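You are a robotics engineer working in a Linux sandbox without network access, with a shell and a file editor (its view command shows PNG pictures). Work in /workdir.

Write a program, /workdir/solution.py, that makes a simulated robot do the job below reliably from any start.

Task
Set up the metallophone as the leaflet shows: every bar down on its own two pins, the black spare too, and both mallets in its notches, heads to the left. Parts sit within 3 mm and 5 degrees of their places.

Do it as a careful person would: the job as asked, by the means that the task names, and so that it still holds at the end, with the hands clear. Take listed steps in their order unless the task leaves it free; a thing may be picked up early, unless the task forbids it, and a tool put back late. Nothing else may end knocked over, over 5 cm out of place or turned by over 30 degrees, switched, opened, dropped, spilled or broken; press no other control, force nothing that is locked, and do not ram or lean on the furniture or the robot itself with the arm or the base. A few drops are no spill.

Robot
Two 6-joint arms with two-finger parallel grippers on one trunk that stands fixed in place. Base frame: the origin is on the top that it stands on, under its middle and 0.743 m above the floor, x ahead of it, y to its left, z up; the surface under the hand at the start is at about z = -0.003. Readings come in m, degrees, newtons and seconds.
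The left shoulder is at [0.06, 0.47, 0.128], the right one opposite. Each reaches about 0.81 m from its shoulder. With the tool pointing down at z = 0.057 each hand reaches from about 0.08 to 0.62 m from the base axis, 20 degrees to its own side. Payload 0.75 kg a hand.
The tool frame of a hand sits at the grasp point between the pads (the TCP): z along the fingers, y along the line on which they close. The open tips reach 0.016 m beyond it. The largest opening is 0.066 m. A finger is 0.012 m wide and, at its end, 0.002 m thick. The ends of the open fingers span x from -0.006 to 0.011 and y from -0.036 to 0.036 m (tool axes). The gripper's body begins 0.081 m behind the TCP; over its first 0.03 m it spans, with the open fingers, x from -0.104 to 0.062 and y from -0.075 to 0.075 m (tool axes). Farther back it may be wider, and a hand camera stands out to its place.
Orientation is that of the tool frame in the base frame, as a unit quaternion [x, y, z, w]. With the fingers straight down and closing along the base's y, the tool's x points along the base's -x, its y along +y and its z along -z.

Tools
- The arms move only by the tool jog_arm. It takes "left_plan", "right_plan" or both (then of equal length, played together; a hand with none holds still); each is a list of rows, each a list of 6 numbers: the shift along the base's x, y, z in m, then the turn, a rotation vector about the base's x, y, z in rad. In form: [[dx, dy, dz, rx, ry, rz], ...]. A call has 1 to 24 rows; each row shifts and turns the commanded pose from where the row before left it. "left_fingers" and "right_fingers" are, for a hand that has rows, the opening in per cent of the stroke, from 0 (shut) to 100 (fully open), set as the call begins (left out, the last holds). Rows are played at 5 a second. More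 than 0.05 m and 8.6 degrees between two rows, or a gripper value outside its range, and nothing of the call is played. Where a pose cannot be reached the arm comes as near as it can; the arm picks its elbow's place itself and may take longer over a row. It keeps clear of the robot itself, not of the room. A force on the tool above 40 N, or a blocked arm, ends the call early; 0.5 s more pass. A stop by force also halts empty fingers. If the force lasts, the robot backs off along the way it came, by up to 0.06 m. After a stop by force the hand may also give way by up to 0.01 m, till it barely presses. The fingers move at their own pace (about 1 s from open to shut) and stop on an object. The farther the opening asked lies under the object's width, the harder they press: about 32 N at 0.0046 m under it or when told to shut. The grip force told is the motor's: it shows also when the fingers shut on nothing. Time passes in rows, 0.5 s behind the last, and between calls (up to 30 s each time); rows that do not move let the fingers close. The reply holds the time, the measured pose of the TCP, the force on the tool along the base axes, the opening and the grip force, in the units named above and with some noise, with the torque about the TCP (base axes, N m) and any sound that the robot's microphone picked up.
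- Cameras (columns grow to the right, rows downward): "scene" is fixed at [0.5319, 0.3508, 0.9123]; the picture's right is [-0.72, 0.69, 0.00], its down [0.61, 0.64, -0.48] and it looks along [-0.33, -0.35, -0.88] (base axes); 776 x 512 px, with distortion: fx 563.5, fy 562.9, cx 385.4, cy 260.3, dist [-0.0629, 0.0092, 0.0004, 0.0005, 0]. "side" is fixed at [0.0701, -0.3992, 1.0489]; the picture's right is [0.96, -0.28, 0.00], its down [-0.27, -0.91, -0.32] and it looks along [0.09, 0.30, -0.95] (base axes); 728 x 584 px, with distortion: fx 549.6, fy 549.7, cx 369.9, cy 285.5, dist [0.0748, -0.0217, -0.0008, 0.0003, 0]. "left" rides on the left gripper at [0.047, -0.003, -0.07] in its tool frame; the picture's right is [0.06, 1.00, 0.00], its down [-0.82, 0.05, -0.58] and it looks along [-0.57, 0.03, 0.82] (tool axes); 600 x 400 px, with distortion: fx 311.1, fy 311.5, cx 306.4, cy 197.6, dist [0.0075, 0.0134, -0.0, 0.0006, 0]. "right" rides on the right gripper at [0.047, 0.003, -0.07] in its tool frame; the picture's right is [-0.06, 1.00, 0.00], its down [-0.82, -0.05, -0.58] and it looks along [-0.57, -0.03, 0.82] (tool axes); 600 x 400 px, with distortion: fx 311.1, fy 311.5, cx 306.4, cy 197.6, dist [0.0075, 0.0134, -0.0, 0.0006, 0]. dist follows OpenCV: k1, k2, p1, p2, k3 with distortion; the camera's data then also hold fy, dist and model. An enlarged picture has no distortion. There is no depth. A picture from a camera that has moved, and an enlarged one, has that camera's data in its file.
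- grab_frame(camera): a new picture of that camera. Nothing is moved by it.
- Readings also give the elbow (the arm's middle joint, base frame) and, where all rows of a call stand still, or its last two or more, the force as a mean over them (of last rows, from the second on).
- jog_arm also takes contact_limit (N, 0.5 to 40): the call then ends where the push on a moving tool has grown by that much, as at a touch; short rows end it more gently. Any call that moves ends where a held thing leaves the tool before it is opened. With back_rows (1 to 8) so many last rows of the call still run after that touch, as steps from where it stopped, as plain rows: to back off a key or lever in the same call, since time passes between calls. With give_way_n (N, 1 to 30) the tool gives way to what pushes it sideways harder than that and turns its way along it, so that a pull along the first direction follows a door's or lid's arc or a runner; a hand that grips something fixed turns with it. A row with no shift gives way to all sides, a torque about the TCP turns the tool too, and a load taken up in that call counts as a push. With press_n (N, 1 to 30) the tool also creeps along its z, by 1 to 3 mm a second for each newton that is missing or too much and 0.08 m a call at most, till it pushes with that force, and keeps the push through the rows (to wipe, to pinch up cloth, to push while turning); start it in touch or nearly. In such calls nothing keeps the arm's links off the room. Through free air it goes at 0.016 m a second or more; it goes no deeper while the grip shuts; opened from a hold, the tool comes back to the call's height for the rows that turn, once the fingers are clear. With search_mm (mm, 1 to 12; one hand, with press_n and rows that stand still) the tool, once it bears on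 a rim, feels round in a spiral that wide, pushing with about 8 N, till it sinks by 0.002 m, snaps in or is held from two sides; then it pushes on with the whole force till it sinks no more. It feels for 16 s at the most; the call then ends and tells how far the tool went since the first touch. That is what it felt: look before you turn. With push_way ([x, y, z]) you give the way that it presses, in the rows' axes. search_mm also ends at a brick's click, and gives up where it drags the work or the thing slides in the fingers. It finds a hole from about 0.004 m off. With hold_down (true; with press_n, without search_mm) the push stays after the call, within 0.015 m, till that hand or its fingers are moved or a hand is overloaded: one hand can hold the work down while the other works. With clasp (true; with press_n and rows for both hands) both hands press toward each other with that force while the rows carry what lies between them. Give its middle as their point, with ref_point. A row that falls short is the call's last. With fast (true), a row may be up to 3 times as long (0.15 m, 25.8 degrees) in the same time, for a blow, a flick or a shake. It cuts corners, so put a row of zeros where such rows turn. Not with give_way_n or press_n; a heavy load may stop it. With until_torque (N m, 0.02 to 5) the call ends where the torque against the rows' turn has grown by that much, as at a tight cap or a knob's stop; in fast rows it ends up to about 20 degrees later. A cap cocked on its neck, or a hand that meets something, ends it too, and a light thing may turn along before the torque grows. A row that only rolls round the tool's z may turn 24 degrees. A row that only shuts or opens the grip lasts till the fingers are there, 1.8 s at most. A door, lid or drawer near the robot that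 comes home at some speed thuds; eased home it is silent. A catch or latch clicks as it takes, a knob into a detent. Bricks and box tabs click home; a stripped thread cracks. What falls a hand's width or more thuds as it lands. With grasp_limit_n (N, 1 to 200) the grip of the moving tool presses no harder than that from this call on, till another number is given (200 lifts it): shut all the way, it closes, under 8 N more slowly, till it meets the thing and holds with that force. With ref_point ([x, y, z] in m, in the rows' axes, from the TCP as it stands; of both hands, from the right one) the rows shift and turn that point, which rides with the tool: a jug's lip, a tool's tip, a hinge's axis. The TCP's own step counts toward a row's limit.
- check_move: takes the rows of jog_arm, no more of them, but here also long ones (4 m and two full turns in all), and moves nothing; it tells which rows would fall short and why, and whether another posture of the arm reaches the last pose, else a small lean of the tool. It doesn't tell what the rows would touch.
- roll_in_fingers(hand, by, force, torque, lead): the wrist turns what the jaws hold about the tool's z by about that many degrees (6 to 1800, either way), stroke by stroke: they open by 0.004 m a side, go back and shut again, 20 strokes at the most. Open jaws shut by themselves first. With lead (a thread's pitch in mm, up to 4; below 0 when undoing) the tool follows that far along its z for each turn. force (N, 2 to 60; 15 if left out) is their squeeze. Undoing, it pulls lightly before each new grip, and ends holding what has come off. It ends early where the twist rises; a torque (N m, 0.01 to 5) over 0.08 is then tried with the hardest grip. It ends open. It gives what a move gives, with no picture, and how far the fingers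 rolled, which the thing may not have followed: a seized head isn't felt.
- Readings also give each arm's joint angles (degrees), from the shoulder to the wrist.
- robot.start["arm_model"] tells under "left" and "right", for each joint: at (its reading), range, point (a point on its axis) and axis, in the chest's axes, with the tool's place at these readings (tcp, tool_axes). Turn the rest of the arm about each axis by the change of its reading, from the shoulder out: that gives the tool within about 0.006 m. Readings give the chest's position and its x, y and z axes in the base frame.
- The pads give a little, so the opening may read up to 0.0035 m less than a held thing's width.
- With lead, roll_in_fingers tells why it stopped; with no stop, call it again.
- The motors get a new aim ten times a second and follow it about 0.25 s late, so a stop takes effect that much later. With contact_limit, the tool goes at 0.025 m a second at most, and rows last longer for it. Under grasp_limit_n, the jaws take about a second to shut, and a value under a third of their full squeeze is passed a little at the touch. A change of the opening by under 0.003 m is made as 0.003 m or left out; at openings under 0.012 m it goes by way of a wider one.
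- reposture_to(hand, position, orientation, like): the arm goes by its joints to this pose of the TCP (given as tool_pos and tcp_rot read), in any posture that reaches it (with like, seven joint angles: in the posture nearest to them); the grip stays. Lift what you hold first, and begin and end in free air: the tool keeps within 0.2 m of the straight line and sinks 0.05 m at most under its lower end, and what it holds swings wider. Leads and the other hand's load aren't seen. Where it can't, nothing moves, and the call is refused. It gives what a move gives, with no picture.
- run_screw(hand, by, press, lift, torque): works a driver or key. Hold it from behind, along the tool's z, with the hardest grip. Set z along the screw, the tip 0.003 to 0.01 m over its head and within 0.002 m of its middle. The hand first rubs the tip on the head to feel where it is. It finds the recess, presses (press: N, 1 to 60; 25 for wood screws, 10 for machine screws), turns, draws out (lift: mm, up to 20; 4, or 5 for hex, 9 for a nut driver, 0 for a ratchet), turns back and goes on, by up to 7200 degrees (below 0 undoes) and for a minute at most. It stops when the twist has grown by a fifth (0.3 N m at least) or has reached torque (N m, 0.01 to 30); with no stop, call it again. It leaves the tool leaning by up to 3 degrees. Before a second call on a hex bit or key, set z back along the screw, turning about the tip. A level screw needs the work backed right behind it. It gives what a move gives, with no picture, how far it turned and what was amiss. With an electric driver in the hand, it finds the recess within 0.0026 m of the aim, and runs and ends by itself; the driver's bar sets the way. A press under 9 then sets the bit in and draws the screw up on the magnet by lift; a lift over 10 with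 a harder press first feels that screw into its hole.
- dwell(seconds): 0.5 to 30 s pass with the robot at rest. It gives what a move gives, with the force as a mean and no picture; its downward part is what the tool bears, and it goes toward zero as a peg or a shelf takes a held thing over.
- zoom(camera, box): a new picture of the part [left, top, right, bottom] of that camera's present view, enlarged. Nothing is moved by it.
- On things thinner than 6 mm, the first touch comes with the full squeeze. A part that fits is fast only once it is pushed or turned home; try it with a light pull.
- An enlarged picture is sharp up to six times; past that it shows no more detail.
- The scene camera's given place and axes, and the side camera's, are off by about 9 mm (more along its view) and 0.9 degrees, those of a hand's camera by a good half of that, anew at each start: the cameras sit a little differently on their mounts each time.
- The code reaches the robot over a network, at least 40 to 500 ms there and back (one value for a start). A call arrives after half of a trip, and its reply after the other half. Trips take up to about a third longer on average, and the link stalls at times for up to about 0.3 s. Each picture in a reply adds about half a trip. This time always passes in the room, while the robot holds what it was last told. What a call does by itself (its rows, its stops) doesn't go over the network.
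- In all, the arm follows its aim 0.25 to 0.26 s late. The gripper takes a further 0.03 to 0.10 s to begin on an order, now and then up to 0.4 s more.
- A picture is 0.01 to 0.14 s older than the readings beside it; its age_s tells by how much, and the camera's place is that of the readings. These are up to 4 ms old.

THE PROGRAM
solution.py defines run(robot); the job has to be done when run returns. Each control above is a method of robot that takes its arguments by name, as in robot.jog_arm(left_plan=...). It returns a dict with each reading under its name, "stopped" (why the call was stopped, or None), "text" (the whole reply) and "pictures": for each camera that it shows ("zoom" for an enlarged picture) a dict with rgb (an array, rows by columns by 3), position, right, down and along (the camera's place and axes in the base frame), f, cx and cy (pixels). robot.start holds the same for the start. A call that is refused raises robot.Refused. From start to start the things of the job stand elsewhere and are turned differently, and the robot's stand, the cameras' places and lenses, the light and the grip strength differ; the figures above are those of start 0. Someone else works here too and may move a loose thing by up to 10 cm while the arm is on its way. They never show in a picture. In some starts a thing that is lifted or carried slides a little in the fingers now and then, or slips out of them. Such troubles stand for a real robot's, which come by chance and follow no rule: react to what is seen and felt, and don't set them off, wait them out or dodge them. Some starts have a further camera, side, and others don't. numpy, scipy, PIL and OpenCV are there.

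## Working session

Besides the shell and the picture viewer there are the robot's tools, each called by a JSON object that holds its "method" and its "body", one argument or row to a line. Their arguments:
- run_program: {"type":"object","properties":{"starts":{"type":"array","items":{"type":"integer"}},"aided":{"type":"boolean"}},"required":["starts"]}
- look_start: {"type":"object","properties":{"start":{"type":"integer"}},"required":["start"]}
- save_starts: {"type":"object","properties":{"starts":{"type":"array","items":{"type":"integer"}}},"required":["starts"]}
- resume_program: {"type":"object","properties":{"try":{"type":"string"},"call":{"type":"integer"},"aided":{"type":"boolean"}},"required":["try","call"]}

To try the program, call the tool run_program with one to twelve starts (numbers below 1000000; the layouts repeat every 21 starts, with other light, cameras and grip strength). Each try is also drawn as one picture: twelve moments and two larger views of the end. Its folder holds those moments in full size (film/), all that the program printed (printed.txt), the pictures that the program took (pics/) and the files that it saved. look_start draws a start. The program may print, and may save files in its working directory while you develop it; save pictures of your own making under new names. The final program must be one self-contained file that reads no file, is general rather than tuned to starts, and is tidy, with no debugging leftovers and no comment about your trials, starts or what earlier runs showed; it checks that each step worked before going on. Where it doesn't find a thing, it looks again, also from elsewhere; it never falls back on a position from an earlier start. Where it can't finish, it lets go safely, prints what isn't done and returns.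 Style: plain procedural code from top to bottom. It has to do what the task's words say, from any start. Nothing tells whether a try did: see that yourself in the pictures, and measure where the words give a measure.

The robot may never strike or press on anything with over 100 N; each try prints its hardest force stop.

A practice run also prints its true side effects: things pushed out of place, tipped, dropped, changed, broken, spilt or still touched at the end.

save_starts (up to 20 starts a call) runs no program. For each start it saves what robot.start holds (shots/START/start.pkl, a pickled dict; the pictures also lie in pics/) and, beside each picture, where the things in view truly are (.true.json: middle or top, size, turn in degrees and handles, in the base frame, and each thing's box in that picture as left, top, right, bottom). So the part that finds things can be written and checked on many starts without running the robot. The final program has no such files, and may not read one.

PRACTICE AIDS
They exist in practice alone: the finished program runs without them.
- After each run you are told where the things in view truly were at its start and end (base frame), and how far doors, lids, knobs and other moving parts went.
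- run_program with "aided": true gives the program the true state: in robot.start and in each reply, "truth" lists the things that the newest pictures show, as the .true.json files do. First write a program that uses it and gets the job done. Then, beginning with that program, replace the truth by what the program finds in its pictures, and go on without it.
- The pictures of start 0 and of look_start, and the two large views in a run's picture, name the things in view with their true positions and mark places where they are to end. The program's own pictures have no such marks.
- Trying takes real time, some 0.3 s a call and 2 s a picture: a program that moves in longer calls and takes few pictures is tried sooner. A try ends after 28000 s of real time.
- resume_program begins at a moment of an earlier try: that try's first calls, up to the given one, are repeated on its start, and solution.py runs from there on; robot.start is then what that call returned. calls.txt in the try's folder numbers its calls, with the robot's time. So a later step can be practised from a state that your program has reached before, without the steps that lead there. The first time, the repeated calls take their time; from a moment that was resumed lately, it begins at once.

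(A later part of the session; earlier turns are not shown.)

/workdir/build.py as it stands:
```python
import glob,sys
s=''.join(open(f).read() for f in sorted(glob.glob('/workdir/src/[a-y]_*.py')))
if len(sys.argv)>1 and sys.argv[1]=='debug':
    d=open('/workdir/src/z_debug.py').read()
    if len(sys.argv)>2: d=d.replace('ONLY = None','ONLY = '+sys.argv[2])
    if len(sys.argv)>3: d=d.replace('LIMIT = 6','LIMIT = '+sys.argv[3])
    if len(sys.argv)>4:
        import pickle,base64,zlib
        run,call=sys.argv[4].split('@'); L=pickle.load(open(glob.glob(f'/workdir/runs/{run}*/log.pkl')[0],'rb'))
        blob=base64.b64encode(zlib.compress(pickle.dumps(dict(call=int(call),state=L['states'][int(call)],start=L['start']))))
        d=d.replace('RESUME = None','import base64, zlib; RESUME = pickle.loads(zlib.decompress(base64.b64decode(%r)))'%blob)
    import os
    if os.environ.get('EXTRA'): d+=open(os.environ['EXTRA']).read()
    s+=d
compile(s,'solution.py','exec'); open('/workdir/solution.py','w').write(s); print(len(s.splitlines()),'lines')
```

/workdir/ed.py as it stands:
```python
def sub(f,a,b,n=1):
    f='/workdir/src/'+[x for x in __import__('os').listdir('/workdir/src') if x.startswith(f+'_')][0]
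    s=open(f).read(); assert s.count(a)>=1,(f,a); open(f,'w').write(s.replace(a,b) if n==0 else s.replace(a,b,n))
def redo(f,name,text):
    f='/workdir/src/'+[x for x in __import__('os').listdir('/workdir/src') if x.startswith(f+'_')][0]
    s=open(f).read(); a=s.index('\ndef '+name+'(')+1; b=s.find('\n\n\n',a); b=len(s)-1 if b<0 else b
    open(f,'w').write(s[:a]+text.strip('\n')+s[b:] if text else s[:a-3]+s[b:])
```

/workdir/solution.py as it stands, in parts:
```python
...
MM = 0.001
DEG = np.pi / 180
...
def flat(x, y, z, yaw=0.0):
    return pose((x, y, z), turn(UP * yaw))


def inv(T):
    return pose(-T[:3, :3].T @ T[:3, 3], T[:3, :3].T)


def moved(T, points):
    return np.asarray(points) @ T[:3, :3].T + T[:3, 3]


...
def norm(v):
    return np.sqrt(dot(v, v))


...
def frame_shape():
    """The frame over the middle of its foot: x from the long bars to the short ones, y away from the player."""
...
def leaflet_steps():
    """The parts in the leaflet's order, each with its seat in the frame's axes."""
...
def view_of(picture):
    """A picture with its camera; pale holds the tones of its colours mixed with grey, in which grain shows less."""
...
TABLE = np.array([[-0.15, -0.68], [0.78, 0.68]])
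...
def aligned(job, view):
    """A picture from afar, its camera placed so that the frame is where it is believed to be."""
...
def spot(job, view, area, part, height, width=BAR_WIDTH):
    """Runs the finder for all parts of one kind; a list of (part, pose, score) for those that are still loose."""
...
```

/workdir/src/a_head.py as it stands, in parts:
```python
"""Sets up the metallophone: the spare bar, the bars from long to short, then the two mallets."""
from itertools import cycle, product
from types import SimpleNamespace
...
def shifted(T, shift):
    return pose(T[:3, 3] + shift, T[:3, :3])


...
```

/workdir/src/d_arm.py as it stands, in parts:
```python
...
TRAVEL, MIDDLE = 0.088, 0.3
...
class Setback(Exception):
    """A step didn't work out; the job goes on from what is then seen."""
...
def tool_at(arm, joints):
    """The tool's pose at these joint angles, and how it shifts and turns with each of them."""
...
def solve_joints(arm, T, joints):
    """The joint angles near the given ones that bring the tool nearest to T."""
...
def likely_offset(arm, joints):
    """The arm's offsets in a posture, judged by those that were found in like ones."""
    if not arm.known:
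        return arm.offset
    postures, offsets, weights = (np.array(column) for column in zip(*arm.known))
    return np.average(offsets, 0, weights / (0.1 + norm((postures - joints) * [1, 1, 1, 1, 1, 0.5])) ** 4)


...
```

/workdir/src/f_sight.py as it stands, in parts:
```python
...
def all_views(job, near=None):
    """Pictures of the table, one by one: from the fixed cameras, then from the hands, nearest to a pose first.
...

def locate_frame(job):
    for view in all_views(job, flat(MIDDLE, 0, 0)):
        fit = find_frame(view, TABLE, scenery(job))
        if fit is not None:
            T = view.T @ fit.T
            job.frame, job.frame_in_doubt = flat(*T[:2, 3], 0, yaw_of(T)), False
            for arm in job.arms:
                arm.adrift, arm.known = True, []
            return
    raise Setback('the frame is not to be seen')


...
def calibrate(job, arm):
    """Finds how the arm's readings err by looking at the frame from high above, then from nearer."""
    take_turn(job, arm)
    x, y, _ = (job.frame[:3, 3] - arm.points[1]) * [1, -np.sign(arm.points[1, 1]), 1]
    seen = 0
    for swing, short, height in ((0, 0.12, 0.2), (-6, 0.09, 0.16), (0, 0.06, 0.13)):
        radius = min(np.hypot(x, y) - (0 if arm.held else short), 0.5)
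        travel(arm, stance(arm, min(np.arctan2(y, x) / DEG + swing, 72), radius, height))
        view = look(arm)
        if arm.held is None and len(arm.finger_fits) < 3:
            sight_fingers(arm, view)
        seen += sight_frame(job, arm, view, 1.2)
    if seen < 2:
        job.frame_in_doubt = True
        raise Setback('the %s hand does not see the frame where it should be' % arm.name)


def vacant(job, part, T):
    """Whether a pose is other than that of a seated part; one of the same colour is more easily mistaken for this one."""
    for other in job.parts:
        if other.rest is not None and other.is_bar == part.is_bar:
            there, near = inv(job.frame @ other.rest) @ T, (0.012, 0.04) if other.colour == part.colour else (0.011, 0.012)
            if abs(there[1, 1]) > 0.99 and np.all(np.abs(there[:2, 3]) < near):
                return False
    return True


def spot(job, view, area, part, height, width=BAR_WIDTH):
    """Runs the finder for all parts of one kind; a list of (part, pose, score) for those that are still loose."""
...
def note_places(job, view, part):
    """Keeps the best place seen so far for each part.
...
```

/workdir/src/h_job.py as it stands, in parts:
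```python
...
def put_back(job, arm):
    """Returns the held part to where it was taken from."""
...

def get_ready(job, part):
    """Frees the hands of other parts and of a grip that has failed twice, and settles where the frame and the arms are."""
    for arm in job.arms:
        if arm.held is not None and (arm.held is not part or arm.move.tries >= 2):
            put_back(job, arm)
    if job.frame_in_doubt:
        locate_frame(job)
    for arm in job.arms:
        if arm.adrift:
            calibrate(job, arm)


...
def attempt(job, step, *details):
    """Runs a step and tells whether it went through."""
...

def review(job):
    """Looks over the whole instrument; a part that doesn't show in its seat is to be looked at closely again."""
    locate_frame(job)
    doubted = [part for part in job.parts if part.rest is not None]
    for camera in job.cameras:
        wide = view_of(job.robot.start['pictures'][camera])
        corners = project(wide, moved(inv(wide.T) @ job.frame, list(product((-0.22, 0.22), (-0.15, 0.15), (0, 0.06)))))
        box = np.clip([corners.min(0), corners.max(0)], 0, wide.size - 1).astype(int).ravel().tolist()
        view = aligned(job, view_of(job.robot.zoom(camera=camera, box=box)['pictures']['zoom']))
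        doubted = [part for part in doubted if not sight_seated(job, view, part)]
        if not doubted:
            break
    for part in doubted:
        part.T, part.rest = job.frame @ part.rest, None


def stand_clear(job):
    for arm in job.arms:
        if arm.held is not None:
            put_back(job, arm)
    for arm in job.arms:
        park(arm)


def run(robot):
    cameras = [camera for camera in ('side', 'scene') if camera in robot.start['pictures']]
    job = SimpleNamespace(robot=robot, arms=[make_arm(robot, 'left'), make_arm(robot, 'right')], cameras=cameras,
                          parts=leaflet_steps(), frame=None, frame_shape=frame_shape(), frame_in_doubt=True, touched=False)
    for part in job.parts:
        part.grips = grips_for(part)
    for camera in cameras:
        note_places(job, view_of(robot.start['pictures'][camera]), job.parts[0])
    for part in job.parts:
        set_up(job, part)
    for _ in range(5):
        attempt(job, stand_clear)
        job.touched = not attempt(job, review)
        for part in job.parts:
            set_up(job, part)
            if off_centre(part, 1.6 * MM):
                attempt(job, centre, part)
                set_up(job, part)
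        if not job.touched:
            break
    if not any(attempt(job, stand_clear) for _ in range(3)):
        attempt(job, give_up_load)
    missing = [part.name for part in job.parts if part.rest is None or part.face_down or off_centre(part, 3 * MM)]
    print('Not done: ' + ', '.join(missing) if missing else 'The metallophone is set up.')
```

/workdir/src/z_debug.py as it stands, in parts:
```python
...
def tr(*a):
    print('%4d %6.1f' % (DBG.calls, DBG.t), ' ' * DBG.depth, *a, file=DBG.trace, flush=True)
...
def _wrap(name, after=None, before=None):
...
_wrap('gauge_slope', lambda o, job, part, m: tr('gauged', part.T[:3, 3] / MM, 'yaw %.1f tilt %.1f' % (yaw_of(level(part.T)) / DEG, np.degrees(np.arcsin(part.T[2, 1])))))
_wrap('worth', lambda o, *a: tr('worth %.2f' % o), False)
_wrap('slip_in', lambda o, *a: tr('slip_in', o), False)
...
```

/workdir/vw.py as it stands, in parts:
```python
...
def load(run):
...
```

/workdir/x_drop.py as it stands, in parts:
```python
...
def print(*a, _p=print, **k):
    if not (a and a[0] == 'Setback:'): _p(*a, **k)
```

```bash
cd /workdir && cat > al.py <<'E'
import glob,pickle,json,sys,numpy as np,time,cv2
from solution import *
import solution
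np.set_printoptions(suppress=True,precision=0,linewidth=200)
def truth(s):
    D={}
    for f in glob.glob(f'shots/{s%21}/pics/*.true.json'):
        for t in json.load(open(f))['things']: D[t['name']]=t
    return D
dirs={int(d.split('start')[1]):d for d in sorted(glob.glob('runs/0[2-4]*_start*'),reverse=True) if glob.glob(d+'/pics/000_scene.png') and not d[5:8] in ('030','031','032','034','035','036','038')}
fp=solution.fit_pose; last=[]
def spy(*a,**k):
    f=fp(*a,**k); last.append(f); return f
solution.fit_pose=spy
for s in sorted(dirs)[int(sys.argv[1])::2]:
    if len(sys.argv)>2 and str(s) not in sys.argv[2:]: continue
    D=truth(s); t=D['metallophone frame']; o=[]
    for c in ('side','scene'):
        try: p=json.load(open(f'{dirs[s]}/pics/000_{c}.json'))
        except Exception: o.append(''.ljust(44)); continue
        p['rgb']=cv2.imread(f'{dirs[s]}/pics/000_{c}.png')[...,::-1]
        job=SimpleNamespace(parts=leaflet_steps(),frame=flat(t['centre'][0]+0.002,t['centre'][1]-0.003,0,t['yaw']*DEG),frame_shape=frame_shape(),frame_in_doubt=False,arms=[])
        raw=view_of(p); last.clear(); v=aligned(job,view_of(p)); sup=max(f.support for f in last)
        e,e0=[],[]
        for b,T,sc in spot(job,v,TABLE,job.parts[0],0.018):
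            if sc>0.7 and b.name in D:
                e.append(T[:2,3]-D[b.name]['centre'][:2]); ray=raw.T[:3,:3]@moved(inv(v.T),T[:3,3]); q=raw.T[:3,3]+ray*(T[2,3]-raw.T[2,3])/ray[2]; e0.append(q[:2]-D[b.name]['centre'][:2])
        m=lambda e: np.median(norm(np.array(e)))/MM if len(e) else -1
        o.append(('%s sup %.2f n %2d raw %3d aligned %3d'%(c[:2],sup,len(e),m(e0),m(e))).ljust(44))
    print('%3d'%s,''.join(o),flush=True)
E
(timeout 560 python3 al.py 0 > f0.txt & timeout 560 python3 al.py 1 > f1.txt; wait); sort -n f0.txt f1.txt > al0.txt; python3 - <<'E'
import re,numpy as np
R=[(l.split()[0],c,float(s),int(n),int(a),int(b)) for l in open('/workdir/al0.txt') for c,s,n,a,b in re.findall(r'(s\w) sup (\S+) n +(\d+) raw +(\S+) aligned +(\S+)',l)]
a=np.array([r[4:] for r in R if r[3]]); print(len(R),np.percentile(a,[50,90,97,100],axis=0).T)
print([r for r in R if r[5]>11 or r[4]>28 or r[2]<0.5 or r[3]==0])
E
```

```text
162 [[12.   29.   38.34 92.  ]
 [ 3.    5.    8.36 32.  ]]
[('1', 'sc', 0.27, 11, 6, 6), ('5', 'sc', 0.36, 14, 15, 15), ('15', 'sc', 0.48, 9, 2, 2), ('19', 'si', 0.72, 11, 29, 6), ('23', 'sc', 0.78, 9, 37, 1), ('24', 'sc', 0.84, 7, 29, 3), ('27', 'sc', 0.87, 13, 35, 2), ('30', 'sc', 0.73, 7, 36, 1), ('31', 'sc', 0.44, 12, 20, 20), ('32', 'sc', 0.45, 12, 6, 6), ('38', 'si', 0.46, 11, 5, 5), ('39', 'sc', 0.88, 13, 33, 1), ('45', 'sc', 0.43, 7, 32, 32), ('47', 'sc', 0.91, 9, 35, 4), ('48', 'si', 0.46, 12, 5, 5), ('51', 'sc', 0.74, 8, 92, 3), ('52', 'sc', 0.74, 7, 61, 3), ('53', 'sc', 0.4, 11, 15, 15), ('68', 'sc', 0.47, 12, 20, 20), ('70', 'sc', 0.83, 7, 40, 3), ('72', 'sc', 0.69, 9, 34, 4), ('74', 'si', 0.79, 6, 44, 2), ('74', 'sc', 0.58, 7, 38, 3), ('81', 'sc', 0.81, 7, 29, 4), ('106', 'sc', 0.82, 9, 36, 3), ('107', 'sc', 0.57, 10, 40, 2), ('117',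 'sc', 0.88, 12, 38, 3)]
```

```bash
cd /workdir && cat > e9.py <<'E'
from ed import *
sub('a','from itertools import cycle, product','from itertools import cycle, islice, product')
sub('f','''def locate_frame(job):
    for view in all_views(job, flat(MIDDLE, 0, 0)):
''','''def locate_frame(job):
    """Finds the frame; each time that the hands have not confirmed its place, one more picture is passed over."""
    for view in islice(all_views(job, flat(MIDDLE, 0, 0)), job.misled % 4, None):
''')
sub('f','''    if seen < 2:
        job.frame_in_doubt = True
        raise Setback('the %s hand does not see the frame where it should be' % arm.name)
''','''    if seen < 2:
        job.frame_in_doubt, job.misled = True, job.misled + 1
        raise Setback('the %s hand does not see the frame where it should be' % arm.name)


def anchor(job):
    """Shifts the frame to where the arms' readings have it, since these err less than a picture from afar."""
    misses = [np.mean([tool_at(arm, joints)[0] - tool_at(arm, joints + offset)[0] for joints, offset, _ in arm.known], 0)
              for arm in job.arms]
    shift = np.mean(misses, 0)[:3, 3] * [1, 1, 0]
    job.frame = shifted(job.frame, shift)
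    for arm in job.arms:
        arm.known = [(joints, solve_joints(arm, shifted(tool_at(arm, joints + offset)[0], shift), joints) - joints, weight)
                     for joints, offset, weight in arm.known]
        arm.offset = likely_offset(arm, arm.joints)
''')
redo('h','get_ready','''def get_ready(job, part=None):
    """Frees the hands of other parts and of a grip that has failed twice, and settles where the frame and the arms are."""
    for arm in job.arms:
        if arm.held is not None and (arm.held is not part or arm.move.tries >= 2):
            put_back(job, arm)
    if job.frame_in_doubt:
        locate_frame(job)
    adrift = [arm for arm in job.arms if arm.adrift]
    for arm in adrift:
        calibrate(job, arm)
    if adrift and all(arm.known for arm in job.arms):
        anchor(job)
''')
sub('h','''    locate_frame(job)
    doubted = [part''','''    locate_frame(job)
    stand_clear(job)
    doubted = [part''')
sub('h','''        if not doubted:
            break
    for part in doubted:''','''        if not doubted:
            return
    get_ready(job)
    for part in doubted:''')
s=open('src/h_job.py').read()
a=s.index('def stand_clear'); b=s.index('def run(robot)'); blk=s[a:b]; s=s[:a]+s[b:]; s=s.replace('def review(job)',blk+'def review(job)'); open('src/h_job.py','w').write(s)
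sub('h','''                          parts=leaflet_steps(), frame=None, frame_shape=frame_shape(), frame_in_doubt=True, touched=False)
''','''                          parts=leaflet_steps(), frame=None, frame_shape=frame_shape(), frame_in_doubt=True, misled=0,
                          touched=False)
''')
sub('h','''    for camera in cameras:
        note_places(job, view_of(robot.start['pictures'][camera]), job.parts[0])
''','''    attempt(job, get_ready)
    for camera in cameras:
        note_places(job, aligned(job, view_of(robot.start['pictures'][camera])), job.parts[0])
''')
sub('z',"_wrap('worth',","_wrap('anchor', lambda o, job: tr('anchored', job.frame[:3, 3] / MM, *[a.offset / DEG for a in job.arms]), lambda job: job.frame[:3, 3] / MM)\n_wrap('worth',")
E
python3 e9.py && cat > x_mis.py <<'E'
_get_ready = get_ready
def get_ready(job, part=None):
    if job.frame is None and job.misled == 0: job.misled = len(job.cameras) - (job.robot.start['pictures']['scene']['position'][2] != 0 and MODE(job))
    _get_ready(job, part)
MODE = lambda job: norm(np.array(job.robot.start['pictures']['scene']['position']) - (0.3, 0, 0)) > 1.25
E
python3 - <<'E'
import json,glob,numpy as np
for d in sorted(glob.glob('runs/04[0-3]_*')):
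    p=json.load(open(d+'/pics/000_scene.json'))['position']; print(d.split('start')[1],'%.2f'%np.linalg.norm(np.array(p)-(0.3,0,0)),end='; ')
E
EXTRA=x_mis.py python3 build.py debug "[0,1]" 8
```

```text
42 1.79; 43 1.85; 44 1.85; 45 1.47; 46 1.08; 47 1.03; 48 1.10; 49 1.06; 50 1.45; 51 1.85; 41 1.49; 52 1.84; 53 1.08; 54 1.11; 55 1.02; 56 1.14; 57 1.79; 58 1.92; 59 1.11; 60 1.85; 61 1.04; 62 1.14; 64 1.09; 68 1.39; 69 1.12; 70 1.43; 79 1.14; 81 1.44; 82 1.04; 83 1.50; 63 1.39; 65 1.45; 66 1.16; 67 1.15; 71 1.43; 72 1.07; 73 1.05; 74 1.37; 75 1.12; 76 1.04; 77 1.05; 78 1.12; 2229 lines
```

{"method": "run_program", "body": {
  "starts": [51,52,74,70,45,47,66,72,75,61]
}}

```text
start 51: the program ran to its end; ended at 59 s after 25 calls; force stops 0; side effects: none; picture: runs/045_start51/film.png
truly, at the start (base frame, m): metallophone frame middle [0.26, 0.041, 0.024], turned 0.0 degrees; long red bar middle [0.325, 0.344, 0.014], turned 17.0 degrees; long orange bar middle [0.198, -0.215, 0.014], turned -22.0 degrees; long yellow bar middle [0.454, 0.383, 0.014], turned 17.0 degrees; long green bar middle [0.365, -0.283, 0.014], turned -22.0 degrees; long teal bar middle [0.239, 0.317, 0.014], turned 17.0 degrees; long blue bar middle [0.282, -0.249, 0.014], turned -22.0 degrees; long purple bar middle [0.497, 0.397, 0.014], turned 17.0 degrees; short red bar middle [0.324, -0.266, 0.014], turned -22.0 degrees; short orange bar middle [0.368, 0.357, 0.014], turned 17.0 degrees; short yellow bar middle [0.157, -0.199, 0.014], turned -22.0 degrees; short green bar middle [0.407, -0.3, 0.014], turned -22.0 degrees; short teal bar middle [0.282, 0.33, 0.014], turned 17.0 degrees; short blue bar middle [0.228, -0.311, 0.006], turned -15.0 degrees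; spare black bar middle [0.411, 0.37, 0.014], turned 17.0 degrees; ball mallet middle [0.494, 0.008, 0.016], turned -97.0 degrees
truly, at the end (base frame, m): metallophone frame middle [0.26, 0.041, 0.024], turned 0.0 degrees; long red bar middle [0.325, 0.344, 0.014], turned 17.0 degrees; long orange bar middle [0.198, -0.215, 0.014], turned -22.0 degrees; long yellow bar middle [0.454, 0.383, 0.014], turned 17.0 degrees; long green bar middle [0.365, -0.283, 0.014], turned -22.0 degrees; long teal bar middle [0.239, 0.317, 0.014], turned 17.0 degrees; long blue bar middle [0.282, -0.249, 0.014], turned -22.0 degrees; long purple bar middle [0.497, 0.397, 0.014], turned 17.0 degrees; short red bar middle [0.324, -0.266, 0.014], turned -22.0 degrees; short orange bar middle [0.368, 0.357, 0.014], turned 17.0 degrees; short yellow bar middle [0.157, -0.199, 0.014], turned -22.0 degrees; short green bar middle [0.407, -0.3, 0.014], turned -22.0 degrees; short teal bar middle [0.282, 0.33, 0.014], turned 17.0 degrees; short blue bar middle [0.228, -0.311, 0.006], turned -15.0 degrees; spare black bar middle [0.411, 0.37, 0.014], turned 17.0 degrees; ball mallet middle [0.494, 0.008, 0.016], turned -97.0 degrees
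Setback: the right hand does not see the frame where it should be
Setback: the right arm did not get there
Setback: the right arm did not get there
Setback: the right arm did not get there
Setback: the right arm did not get there
Setback: the right arm did not get there
Setback: the right arm did not get there
Setback: the right arm did not get there
cut short by the setback limit
setbacks 9 calls 25 pics 8 robot time 59 real 96

start 52: the program ran to its end; ended at 161 s after 73 calls; force stops 0; side effects: none; picture: runs/045_start52/film.png
truly, at the start (base frame, m): metallophone frame middle [0.305, 0.033, 0.025], turned -82.0 degrees; long red bar middle [0.281, 0.359, 0.015], turned 14.0 degrees; long orange bar middle [0.388, -0.321, 0.015], turned 20.0 degrees; long yellow bar middle [0.412, 0.392, 0.015], turned 14.0 degrees; long green bar middle [0.557, -0.259, 0.015], turned 20.0 degrees; long teal bar middle [0.193, 0.338, 0.015], turned 14.0 degrees; long blue bar middle [0.472, -0.29, 0.015], turned 20.0 degrees; long purple bar middle [0.455, 0.403, 0.015], turned 14.0 degrees; short red bar middle [0.514, -0.275, 0.015], turned 20.0 degrees; short orange bar middle [0.324, 0.37, 0.015], turned 14.0 degrees; short yellow bar middle [0.345, -0.337, 0.015], turned 20.0 degrees; short green bar middle [0.599, -0.244, 0.015], turned 20.0 degrees; short teal bar middle [0.237, 0.349, 0.015], turned 14.0 degrees; short blue bar middle [0.43, -0.306, 0.015], turned 20.0 degrees; spare black bar middle [0.368, 0.381, 0.015], turned 14.0 degrees; ball mallet middle [0.463, 0.066, 0.017], turned -79.0 degrees
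truly, at the end (base frame, m): metallophone frame middle [0.305, 0.033, 0.025], turned -82.0 degrees; long red bar middle [0.311, 0.197, 0.043], turned -82.0 degrees; long orange bar middle [0.388, -0.321, 0.015], turned 20.0 degrees; long yellow bar middle [0.412, 0.392, 0.015], turned 14.0 degrees; long green bar middle [0.557, -0.259, 0.015], turned 20.0 degrees; long teal bar middle [0.193, 0.338, 0.015], turned 14.0 degrees; long blue bar middle [0.472, -0.29, 0.015], turned 20.0 degrees; long purple bar middle [0.455, 0.403, 0.015], turned 14.0 degrees; short red bar middle [0.514, -0.275, 0.015], turned 20.0 degrees; short orange bar middle [0.324, 0.37, 0.015], turned 14.0 degrees; short yellow bar middle [0.345, -0.337, 0.015], turned 20.0 degrees; short green bar middle [0.599, -0.244, 0.015], turned 20.0 degrees; short teal bar middle [0.237, 0.349, 0.015], turned 14.0 degrees; short blue bar middle [0.43, -0.306, 0.015], turned 20.0 degrees; spare black bar middle [0.423, -0.064, 0.023], turned -172.0 degrees; ball mallet middle [0.463, 0.066, 0.017], turned -79.0 degrees
Not done: long orange bar, long yellow bar, long green bar, long teal bar, long blue bar, long purple bar, short red bar, short orange bar, short yellow bar, short green bar, short teal bar, short blue bar, first mallet, second mallet
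setbacks 0 calls 73 pics 27 robot time 156 real 239

start 74: the program ran to its end; ended at 276 s after 120 calls; force stops 0; side effects: none; picture: runs/045_start74/film.png
truly, at the start (base frame, m): metallophone frame middle [0.312, -0.025, 0.02], turned -102.0 degrees; long red bar middle [0.312, 0.34, 0.009], turned -15.0 degrees; long orange bar middle [0.41, -0.393, 0.009], turned 18.0 degrees; long yellow bar middle [0.443, 0.305, 0.009], turned -15.0 degrees; long green bar middle [0.581, -0.337, 0.009], turned 18.0 degrees; long teal bar middle [0.225, 0.363, 0.009], turned -15.0 degrees; long blue bar middle [0.496, -0.365, 0.009], turned 18.0 degrees; long purple bar middle [0.486, 0.294, 0.009], turned -15.0 degrees; short red bar middle [0.539, -0.351, 0.009], turned 18.0 degrees; short orange bar middle [0.356, 0.328, 0.009], turned -15.0 degrees; short yellow bar middle [0.367, -0.406, 0.009], turned 18.0 degrees; short green bar middle [0.624, -0.323, 0.009], turned 18.0 degrees; short teal bar middle [0.269, 0.351, 0.009], turned -15.0 degrees; short blue bar middle [0.453, -0.379, 0.009], turned 18.0 degrees; spare black bar middle [0.399, 0.317, 0.009], turned -15.0 degrees; ball mallet middle [0.512, -0.025, 0.012], turned -95.0 degrees
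truly, at the end (base frame, m): metallophone frame middle [0.312, -0.025, 0.02], turned -102.0 degrees; long red bar middle [0.372, 0.129, 0.037], turned -102.0 degrees; long orange bar middle [0.41, -0.393, 0.009], turned 18.0 degrees; long yellow bar middle [0.443, 0.305, 0.009], turned -15.0 degrees; long green bar middle [0.581, -0.337, 0.009], turned 18.0 degrees; long teal bar middle [0.225, 0.363, 0.009], turned -15.0 degrees; long blue bar middle [0.496, -0.365, 0.009], turned 18.0 degrees; long purple bar middle [0.486, 0.294, 0.009], turned -15.0 degrees; short red bar middle [0.539, -0.351, 0.009], turned 18.0 degrees; short orange bar middle [0.356, 0.328, 0.009], turned -15.0 degrees; short yellow bar middle [0.367, -0.406, 0.009], turned 18.0 degrees; short green bar middle [0.624, -0.323, 0.009], turned 18.0 degrees; short teal bar middle [0.269, 0.351, 0.009], turned -15.0 degrees; short blue bar middle [0.453, -0.379, 0.009], turned 18.0 degrees; spare black bar middle [0.391, -0.157, 0.017], turned 167.0 degrees; ball mallet middle [0.512, -0.025, 0.012], turned -95.0 degrees
Setback: the right hand does not see the frame where it should be
Not done: long orange bar, long yellow bar, long green bar, long teal bar, long blue bar, long purple bar, short red bar, short orange bar, short yellow bar, short green bar, short teal bar, short blue bar, first mallet, second mallet
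setbacks 1 calls 120 pics 44 robot time 275 real 367

start 70: the program ran to its end; ended at 169 s after 71 calls; force stops 0; side effects: none; picture: runs/045_start70/film.png
truly, at the start (base frame, m): metallophone frame middle [0.255, -0.053, 0.019], turned -71.0 degrees; long red bar middle [0.196, 0.283, 0.009], turned 22.0 degrees; long orange bar middle [0.216, -0.366, 0.009], turned -16.0 degrees; long yellow bar middle [0.321, 0.332, 0.009], turned 22.0 degrees; long green bar middle [0.389, -0.417, 0.009], turned -16.0 degrees; long teal bar middle [0.112, 0.25, 0.009], turned 22.0 degrees; long blue bar middle [0.302, -0.391, 0.009], turned -16.0 degrees; long purple bar middle [0.363, 0.349, 0.009], turned 22.0 degrees; short red bar middle [0.346, -0.404, 0.009], turned -16.0 degrees; short orange bar middle [0.237, 0.299, 0.009], turned 22.0 degrees; short yellow bar middle [0.173, -0.353, 0.009], turned -16.0 degrees; short green bar middle [0.432, -0.429, 0.009], turned -16.0 degrees; short teal bar middle [0.154, 0.266, 0.009], turned 22.0 degrees; short blue bar middle [0.26, -0.401, 0.007], turned 151.0 degrees; spare black bar middle [0.279, 0.316, 0.009], turned 22.0 degrees; ball mallet middle [0.46, 0.014, 0.011], turned -90.0 degrees
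truly, at the end (base frame, m): metallophone frame middle [0.255, -0.053, 0.019], turned -71.0 degrees; long red bar middle [0.229, 0.109, 0.037], turned -71.0 degrees; long orange bar middle [0.216, -0.366, 0.009], turned -16.0 degrees; long yellow bar middle [0.321, 0.332, 0.009], turned 22.0 degrees; long green bar middle [0.389, -0.417, 0.009], turned -16.0 degrees; long teal bar middle [0.112, 0.25, 0.009], turned 22.0 degrees; long blue bar middle [0.302, -0.391, 0.009], turned -16.0 degrees; long purple bar middle [0.363, 0.349, 0.009], turned 22.0 degrees; short red bar middle [0.346, -0.404, 0.009], turned -16.0 degrees; short orange bar middle [0.237, 0.299, 0.009], turned 22.0 degrees; short yellow bar middle [0.173, -0.353, 0.009], turned -16.0 degrees; short green bar middle [0.432, -0.429, 0.009], turned -16.0 degrees; short teal bar middle [0.154, 0.266, 0.009], turned 22.0 degrees; short blue bar middle [0.26, -0.401, 0.007], turned 151.0 degrees; spare black bar middle [0.388, -0.126, 0.017], turned -161.0 degrees; ball mallet middle [0.46, 0.014, 0.011], turned -90.0 degrees
Not done: long orange bar, long yellow bar, long green bar, long teal bar, long blue bar, long purple bar, short red bar, short orange bar, short yellow bar, short green bar, short teal bar, short blue bar, first mallet, second mallet
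setbacks 0 calls 71 pics 26 robot time 164 real 243

start 45: the program ran to its end; ended at 282 s after 98 calls; force stops 0; side effects: none; picture: runs/045_start45/film.png
truly, at the start (base frame, m): metallophone frame middle [0.244, 0.012, 0.02], turned 91.0 degrees; long red bar middle [0.415, 0.34, 0.01], turned 12.0 degrees; long orange bar middle [0.273, -0.321, 0.01], turned 3.0 degrees; long yellow bar middle [0.547, 0.369, 0.01], turned 12.0 degrees; long green bar middle [0.453, -0.313, 0.01], turned 3.0 degrees; long teal bar middle [0.327, 0.321, 0.01], turned 12.0 degrees; long blue bar middle [0.363, -0.317, 0.01], turned 3.0 degrees; long purple bar middle [0.591, 0.379, 0.01], turned 12.0 degrees; short red bar middle [0.408, -0.315, 0.01], turned 3.0 degrees; short orange bar middle [0.459, 0.35, 0.01], turned 12.0 degrees; short yellow bar middle [0.228, -0.323, 0.01], turned 3.0 degrees; short green bar middle [0.498, -0.311, 0.01], turned 3.0 degrees; short teal bar middle [0.371, 0.33, 0.01], turned 12.0 degrees; short blue bar middle [0.345, -0.406, -0.003], turned 17.0 degrees; spare black bar middle [0.503, 0.359, 0.01], turned 12.0 degrees; ball mallet middle [0.482, 0.081, 0.013], turned -93.0 degrees
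truly, at the end (base frame, m): metallophone frame middle [0.244, 0.012, 0.02], turned 91.0 degrees; long red bar middle [0.218, -0.151, 0.038], turned 91.0 degrees; long orange bar middle [0.273, -0.321, 0.01], turned 3.0 degrees; long yellow bar middle [0.547, 0.369, 0.01], turned 12.0 degrees; long green bar middle [0.453, -0.313, 0.01], turned 3.0 degrees; long teal bar middle [0.327, 0.321, 0.01], turned 12.0 degrees; long blue bar middle [0.363, -0.317, 0.01], turned 3.0 degrees; long purple bar middle [0.591, 0.379, 0.01], turned 12.0 degrees; short red bar middle [0.408, -0.315, 0.01], turned 3.0 degrees; short orange bar middle [0.459, 0.35, 0.01], turned 12.0 degrees; short yellow bar middle [0.228, -0.323, 0.01], turned 3.0 degrees; short green bar middle [0.498, -0.311, 0.01], turned 3.0 degrees; short teal bar middle [0.371, 0.33, 0.01], turned 12.0 degrees; short blue bar middle [0.345, -0.406, -0.003], turned 17.0 degrees; spare black bar middle [0.139, 0.123, 0.018], turned 1.0 degrees; ball mallet middle [0.482, 0.081, 0.013], turned -93.0 degrees
Not done: long orange bar, long yellow bar, long green bar, long teal bar, long blue bar, long purple bar, short red bar, short orange bar, short yellow bar, short green bar, short teal bar, short blue bar, first mallet, second mallet
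setbacks 0 calls 98 pics 35 robot time 281 real 370

start 47: the program ran to its end; ended at 243 s after 100 calls; force stops 0; side effects: none; picture: runs/045_start47/film.png
truly, at the start (base frame, m): metallophone frame middle [0.249, -0.121, 0.023], turned -106.0 degrees; long red bar middle [0.274, 0.247, 0.012], turned -23.0 degrees; long orange bar middle [0.325, -0.436, 0.012], turned -17.0 degrees; long yellow bar middle [0.398, 0.194, 0.012], turned -23.0 degrees; long green bar middle [0.497, -0.489, 0.012], turned -17.0 degrees; long teal bar middle [0.191, 0.282, 0.012], turned -23.0 degrees; long blue bar middle [0.411, -0.462, 0.012], turned -17.0 degrees; long purple bar middle [0.439, 0.177, 0.012], turned -23.0 degrees; short red bar middle [0.454, -0.475, 0.012], turned -17.0 degrees; short orange bar middle [0.315, 0.23, 0.012], turned -23.0 degrees; short yellow bar middle [0.282, -0.422, 0.012], turned -17.0 degrees; short green bar middle [0.54, -0.502, 0.012], turned -17.0 degrees; short teal bar middle [0.232, 0.265, 0.012], turned -23.0 degrees; short blue bar middle [0.368, -0.449, 0.012], turned -17.0 degrees; spare black bar middle [0.357, 0.212, 0.012], turned -23.0 degrees; ball mallet middle [0.45, -0.121, 0.015], turned -91.0 degrees
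truly, at the end (base frame, m): metallophone frame middle [0.249, -0.121, 0.023], turned -106.0 degrees; long red bar middle [0.321, 0.026, 0.04], turned -107.0 degrees; long orange bar middle [0.325, -0.436, 0.012], turned -17.0 degrees; long yellow bar middle [0.398, 0.194, 0.012], turned -23.0 degrees; long green bar middle [0.497, -0.489, 0.012], turned -17.0 degrees; long teal bar middle [0.191, 0.282, 0.012], turned -23.0 degrees; long blue bar middle [0.411, -0.462, 0.012], turned -17.0 degrees; long purple bar middle [0.439, 0.177, 0.012], turned -23.0 degrees; short red bar middle [0.454, -0.475, 0.012], turned -17.0 degrees; short orange bar middle [0.315, 0.23, 0.012], turned -23.0 degrees; short yellow bar middle [0.282, -0.422, 0.012], turned -17.0 degrees; short green bar middle [0.54, -0.502, 0.012], turned -17.0 degrees; short teal bar middle [0.232, 0.265, 0.012], turned -23.0 degrees; short blue bar middle [0.368, -0.449, 0.012], turned -17.0 degrees; spare black bar middle [0.316, -0.259, 0.02], turned 163.0 degrees; ball mallet middle [0.45, -0.121, 0.015], turned -91.0 degrees
Not done: long orange bar, long yellow bar, long green bar, long teal bar, long blue bar, long purple bar, short red bar, short orange bar, short yellow bar, short green bar, short teal bar, short blue bar, first mallet, second mallet
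setbacks 0 calls 100 pics 34 robot time 243 real 337

start 66: the program ran to its end; ended at 217 s after 96 calls; force stops 0; side effects: none; picture: runs/045_start66/film.png
truly, at the start (base frame, m): metallophone frame middle [0.244, 0.012, 0.02], turned 91.0 degrees; long red bar middle [0.415, 0.34, 0.01], turned 12.0 degrees; long orange bar middle [0.273, -0.321, 0.01], turned 3.0 degrees; long yellow bar middle [0.547, 0.369, 0.01], turned 12.0 degrees; long green bar middle [0.453, -0.313, 0.01], turned 3.0 degrees; long teal bar middle [0.327, 0.321, 0.01], turned 12.0 degrees; long blue bar middle [0.363, -0.317, 0.01], turned 3.0 degrees; long purple bar middle [0.591, 0.379, 0.01], turned 12.0 degrees; short red bar middle [0.408, -0.315, 0.01], turned 3.0 degrees; short orange bar middle [0.459, 0.35, 0.01], turned 12.0 degrees; short yellow bar middle [0.228, -0.323, 0.01], turned 3.0 degrees; short green bar middle [0.498, -0.311, 0.01], turned 3.0 degrees; short teal bar middle [0.371, 0.33, 0.01], turned 12.0 degrees; short blue bar middle [0.345, -0.406, -0.003], turned 17.0 degrees; spare black bar middle [0.503, 0.359, 0.01], turned 12.0 degrees; ball mallet middle [0.482, 0.081, 0.013], turned -93.0 degrees
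truly, at the end (base frame, m): metallophone frame middle [0.244, 0.012, 0.02], turned 91.0 degrees; long red bar middle [0.218, -0.15, 0.038], turned 91.0 degrees; long orange bar middle [0.273, -0.321, 0.01], turned 3.0 degrees; long yellow bar middle [0.547, 0.369, 0.01], turned 12.0 degrees; long green bar middle [0.453, -0.313, 0.01], turned 3.0 degrees; long teal bar middle [0.327, 0.321, 0.01], turned 12.0 degrees; long blue bar middle [0.363, -0.317, 0.01], turned 3.0 degrees; long purple bar middle [0.591, 0.379, 0.01], turned 12.0 degrees; short red bar middle [0.408, -0.315, 0.01], turned 3.0 degrees; short orange bar middle [0.459, 0.35, 0.01], turned 12.0 degrees; short yellow bar middle [0.228, -0.323, 0.01], turned 3.0 degrees; short green bar middle [0.498, -0.311, 0.01], turned 3.0 degrees; short teal bar middle [0.371, 0.33, 0.01], turned 12.0 degrees; short blue bar middle [0.345, -0.406, -0.003], turned 17.0 degrees; spare black bar middle [0.139, 0.124, 0.018], turned 0.0 degrees; ball mallet middle [0.482, 0.081, 0.013], turned -93.0 degrees
Not done: long orange bar, long yellow bar, long green bar, long teal bar, long blue bar, long purple bar, short red bar, short orange bar, short yellow bar, short green bar, short teal bar, short blue bar, first mallet, second mallet
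setbacks 0 calls 96 pics 33 robot time 217 real 309

start 72: the program ran to its end; ended at 207 s after 82 calls; force stops 0; side effects: none; picture: runs/045_start72/film.png
truly, at the start (base frame, m): metallophone frame middle [0.26, 0.041, 0.024], turned 0.0 degrees; long red bar middle [0.325, 0.344, 0.014], turned 17.0 degrees; long orange bar middle [0.198, -0.215, 0.014], turned -22.0 degrees; long yellow bar middle [0.454, 0.383, 0.014], turned 17.0 degrees; long green bar middle [0.365, -0.283, 0.014], turned -22.0 degrees; long teal bar middle [0.239, 0.317, 0.014], turned 17.0 degrees; long blue bar middle [0.282, -0.249, 0.014], turned -22.0 degrees; long purple bar middle [0.497, 0.397, 0.014], turned 17.0 degrees; short red bar middle [0.324, -0.266, 0.014], turned -22.0 degrees; short orange bar middle [0.368, 0.357, 0.014], turned 17.0 degrees; short yellow bar middle [0.157, -0.199, 0.014], turned -22.0 degrees; short green bar middle [0.407, -0.3, 0.014], turned -22.0 degrees; short teal bar middle [0.282, 0.33, 0.014], turned 17.0 degrees; short blue bar middle [0.228, -0.311, 0.006], turned -15.0 degrees; spare black bar middle [0.411, 0.37, 0.014], turned 17.0 degrees; ball mallet middle [0.494, 0.008, 0.016], turned -97.0 degrees
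truly, at the end (base frame, m): metallophone frame middle [0.26, 0.041, 0.024], turned 0.0 degrees; long red bar middle [0.098, 0.07, 0.042], turned 0.0 degrees; long orange bar middle [0.198, -0.215, 0.014], turned -22.0 degrees; long yellow bar middle [0.454, 0.383, 0.014], turned 17.0 degrees; long green bar middle [0.365, -0.283, 0.014], turned -22.0 degrees; long teal bar middle [0.239, 0.317, 0.014], turned 17.0 degrees; long blue bar middle [0.282, -0.249, 0.014], turned -22.0 degrees; long purple bar middle [0.497, 0.397, 0.014], turned 17.0 degrees; short red bar middle [0.324, -0.266, 0.014], turned -22.0 degrees; short orange bar middle [0.368, 0.357, 0.014], turned 17.0 degrees; short yellow bar middle [0.157, -0.199, 0.014], turned -22.0 degrees; short green bar middle [0.407, -0.3, 0.014], turned -22.0 degrees; short teal bar middle [0.282, 0.33, 0.014], turned 17.0 degrees; short blue bar middle [0.228, -0.311, 0.006], turned -15.0 degrees; spare black bar middle [0.372, 0.145, 0.022], turned -91.0 degrees; ball mallet middle [0.494, 0.008, 0.016], turned -97.0 degrees
Not done: long orange bar, long yellow bar, long green bar, long teal bar, long blue bar, long purple bar, short red bar, short orange bar, short yellow bar, short green bar, short teal bar, short blue bar, first mallet, second mallet
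setbacks 0 calls 82 pics 32 robot time 206 real 286

start 75: the program ran to its end; ended at 181 s after 88 calls; force stops 0; side effects: none; picture: runs/045_start75/film.png
truly, at the start (base frame, m): metallophone frame middle [0.21, -0.036, 0.028], turned -80.0 degrees; long red bar middle [0.181, 0.29, 0.017], turned 19.0 degrees; long orange bar middle [0.308, -0.353, 0.017], turned -5.0 degrees; long yellow bar middle [0.308, 0.334, 0.017], turned 19.0 degrees; long green bar middle [0.488, -0.369, 0.017], turned -5.0 degrees; long teal bar middle [0.096, 0.261, 0.017], turned 19.0 degrees; long blue bar middle [0.398, -0.361, 0.017], turned -5.0 degrees; long purple bar middle [0.351, 0.349, 0.017], turned 19.0 degrees; short red bar middle [0.443, -0.365, 0.017], turned -5.0 degrees; short orange bar middle [0.223, 0.305, 0.017], turned 19.0 degrees; short yellow bar middle [0.264, -0.349, 0.017], turned -5.0 degrees; short green bar middle [0.532, -0.373, 0.017], turned -5.0 degrees; short teal bar middle [0.138, 0.275, 0.017], turned 19.0 degrees; short blue bar middle [0.353, -0.357, 0.017], turned -5.0 degrees; spare black bar middle [0.266, 0.32, 0.017], turned 19.0 degrees; ball mallet middle [0.369, -0.028, 0.02], turned -80.0 degrees
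truly, at the end (base frame, m): metallophone frame middle [0.21, -0.036, 0.028], turned -80.0 degrees; long red bar middle [0.21, 0.128, 0.045], turned -81.0 degrees; long orange bar middle [0.308, -0.353, 0.017], turned -5.0 degrees; long yellow bar middle [0.308, 0.334, 0.017], turned 19.0 degrees; long green bar middle [0.488, -0.369, 0.017], turned -5.0 degrees; long teal bar middle [0.096, 0.261, 0.017], turned 19.0 degrees; long blue bar middle [0.398, -0.361, 0.017], turned -5.0 degrees; long purple bar middle [0.351, 0.349, 0.017], turned 19.0 degrees; short red bar middle [0.443, -0.365, 0.017], turned -5.0 degrees; short orange bar middle [0.223, 0.305, 0.017], turned 19.0 degrees; short yellow bar middle [0.264, -0.349, 0.017], turned -5.0 degrees; short green bar middle [0.532, -0.373, 0.017], turned -5.0 degrees; short teal bar middle [0.138, 0.275, 0.017], turned 19.0 degrees; short blue bar middle [0.353, -0.357, 0.017], turned -5.0 degrees; spare black bar middle [0.331, -0.129, 0.025], turned -170.0 degrees; ball mallet middle [0.369, -0.028, 0.02], turned -80.0 degrees
Setback: the left arm was stopped: stopped in row 4 (left hand): the held thing left the tool; the commanded pose is now the measured one
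Not done: long orange bar, long yellow bar, long green bar, long teal bar, long blue bar, long purple bar, short red bar, short orange bar, short yellow bar, short green bar, short teal bar, short blue bar, first mallet, second mallet
setbacks 1 calls 88 pics 31 robot time 181 real 252

start 61: the program ran to its end; ended at 260 s after 102 calls; force stops 0; side effects: none; picture: runs/045_start61/film.png
truly, at the start (base frame, m): metallophone frame middle [0.228, -0.076, 0.021], turned -90.0 degrees; long red bar middle [0.18, 0.281, 0.01], turned -8.0 degrees; long orange bar middle [0.245, -0.457, 0.01], turned 24.0 degrees; long yellow bar middle [0.314, 0.263, 0.01], turned -8.0 degrees; long green bar middle [0.409, -0.384, 0.01], turned 24.0 degrees; long teal bar middle [0.091, 0.293, 0.01], turned -8.0 degrees; long blue bar middle [0.327, -0.421, 0.01], turned 24.0 degrees; long purple bar middle [0.358, 0.257, 0.01], turned -8.0 degrees; short red bar middle [0.368, -0.402, 0.01], turned 24.0 degrees; short orange bar middle [0.224, 0.275, 0.01], turned -8.0 degrees; short yellow bar middle [0.203, -0.476, 0.01], turned 24.0 degrees; short green bar middle [0.45, -0.366, 0.01], turned 24.0 degrees; short teal bar middle [0.135, 0.287, 0.01], turned -8.0 degrees; short blue bar middle [0.331, -0.521, -0.003], turned 13.0 degrees; spare black bar middle [0.269, 0.269, 0.01], turned -8.0 degrees; ball mallet middle [0.399, -0.111, 0.013], turned -83.0 degrees
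truly, at the end (base frame, m): metallophone frame middle [0.228, -0.075, 0.021], turned -90.0 degrees; long red bar middle [0.255, 0.086, 0.038], turned -90.0 degrees; long orange bar middle [0.245, -0.457, 0.01], turned 24.0 degrees; long yellow bar middle [0.314, 0.263, 0.01], turned -8.0 degrees; long green bar middle [0.409, -0.384, 0.01], turned 24.0 degrees; long teal bar middle [0.091, 0.293, 0.01], turned -8.0 degrees; long blue bar middle [0.327, -0.421, 0.01], turned 24.0 degrees; long purple bar middle [0.358, 0.257, 0.01], turned -8.0 degrees; short red bar middle [0.368, -0.402, 0.01], turned 24.0 degrees; short orange bar middle [0.224, 0.275, 0.01], turned -8.0 degrees; short yellow bar middle [0.203, -0.476, 0.01], turned 24.0 degrees; short green bar middle [0.45, -0.366, 0.01], turned 24.0 degrees; short teal bar middle [0.135, 0.287, 0.01], turned -8.0 degrees; short blue bar middle [0.331, -0.521, -0.003], turned 13.0 degrees; spare black bar middle [0.332, -0.188, 0.018], turned 179.0 degrees; ball mallet middle [0.399, -0.111, 0.013], turned -83.0 degrees
Not done: long orange bar, long yellow bar, long green bar, long teal bar, long blue bar, long purple bar, short red bar, short orange bar, short yellow bar, short green bar, short teal bar, short blue bar, first mallet, second mallet
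setbacks 0 calls 102 pics 35 robot time 260 real 341
```

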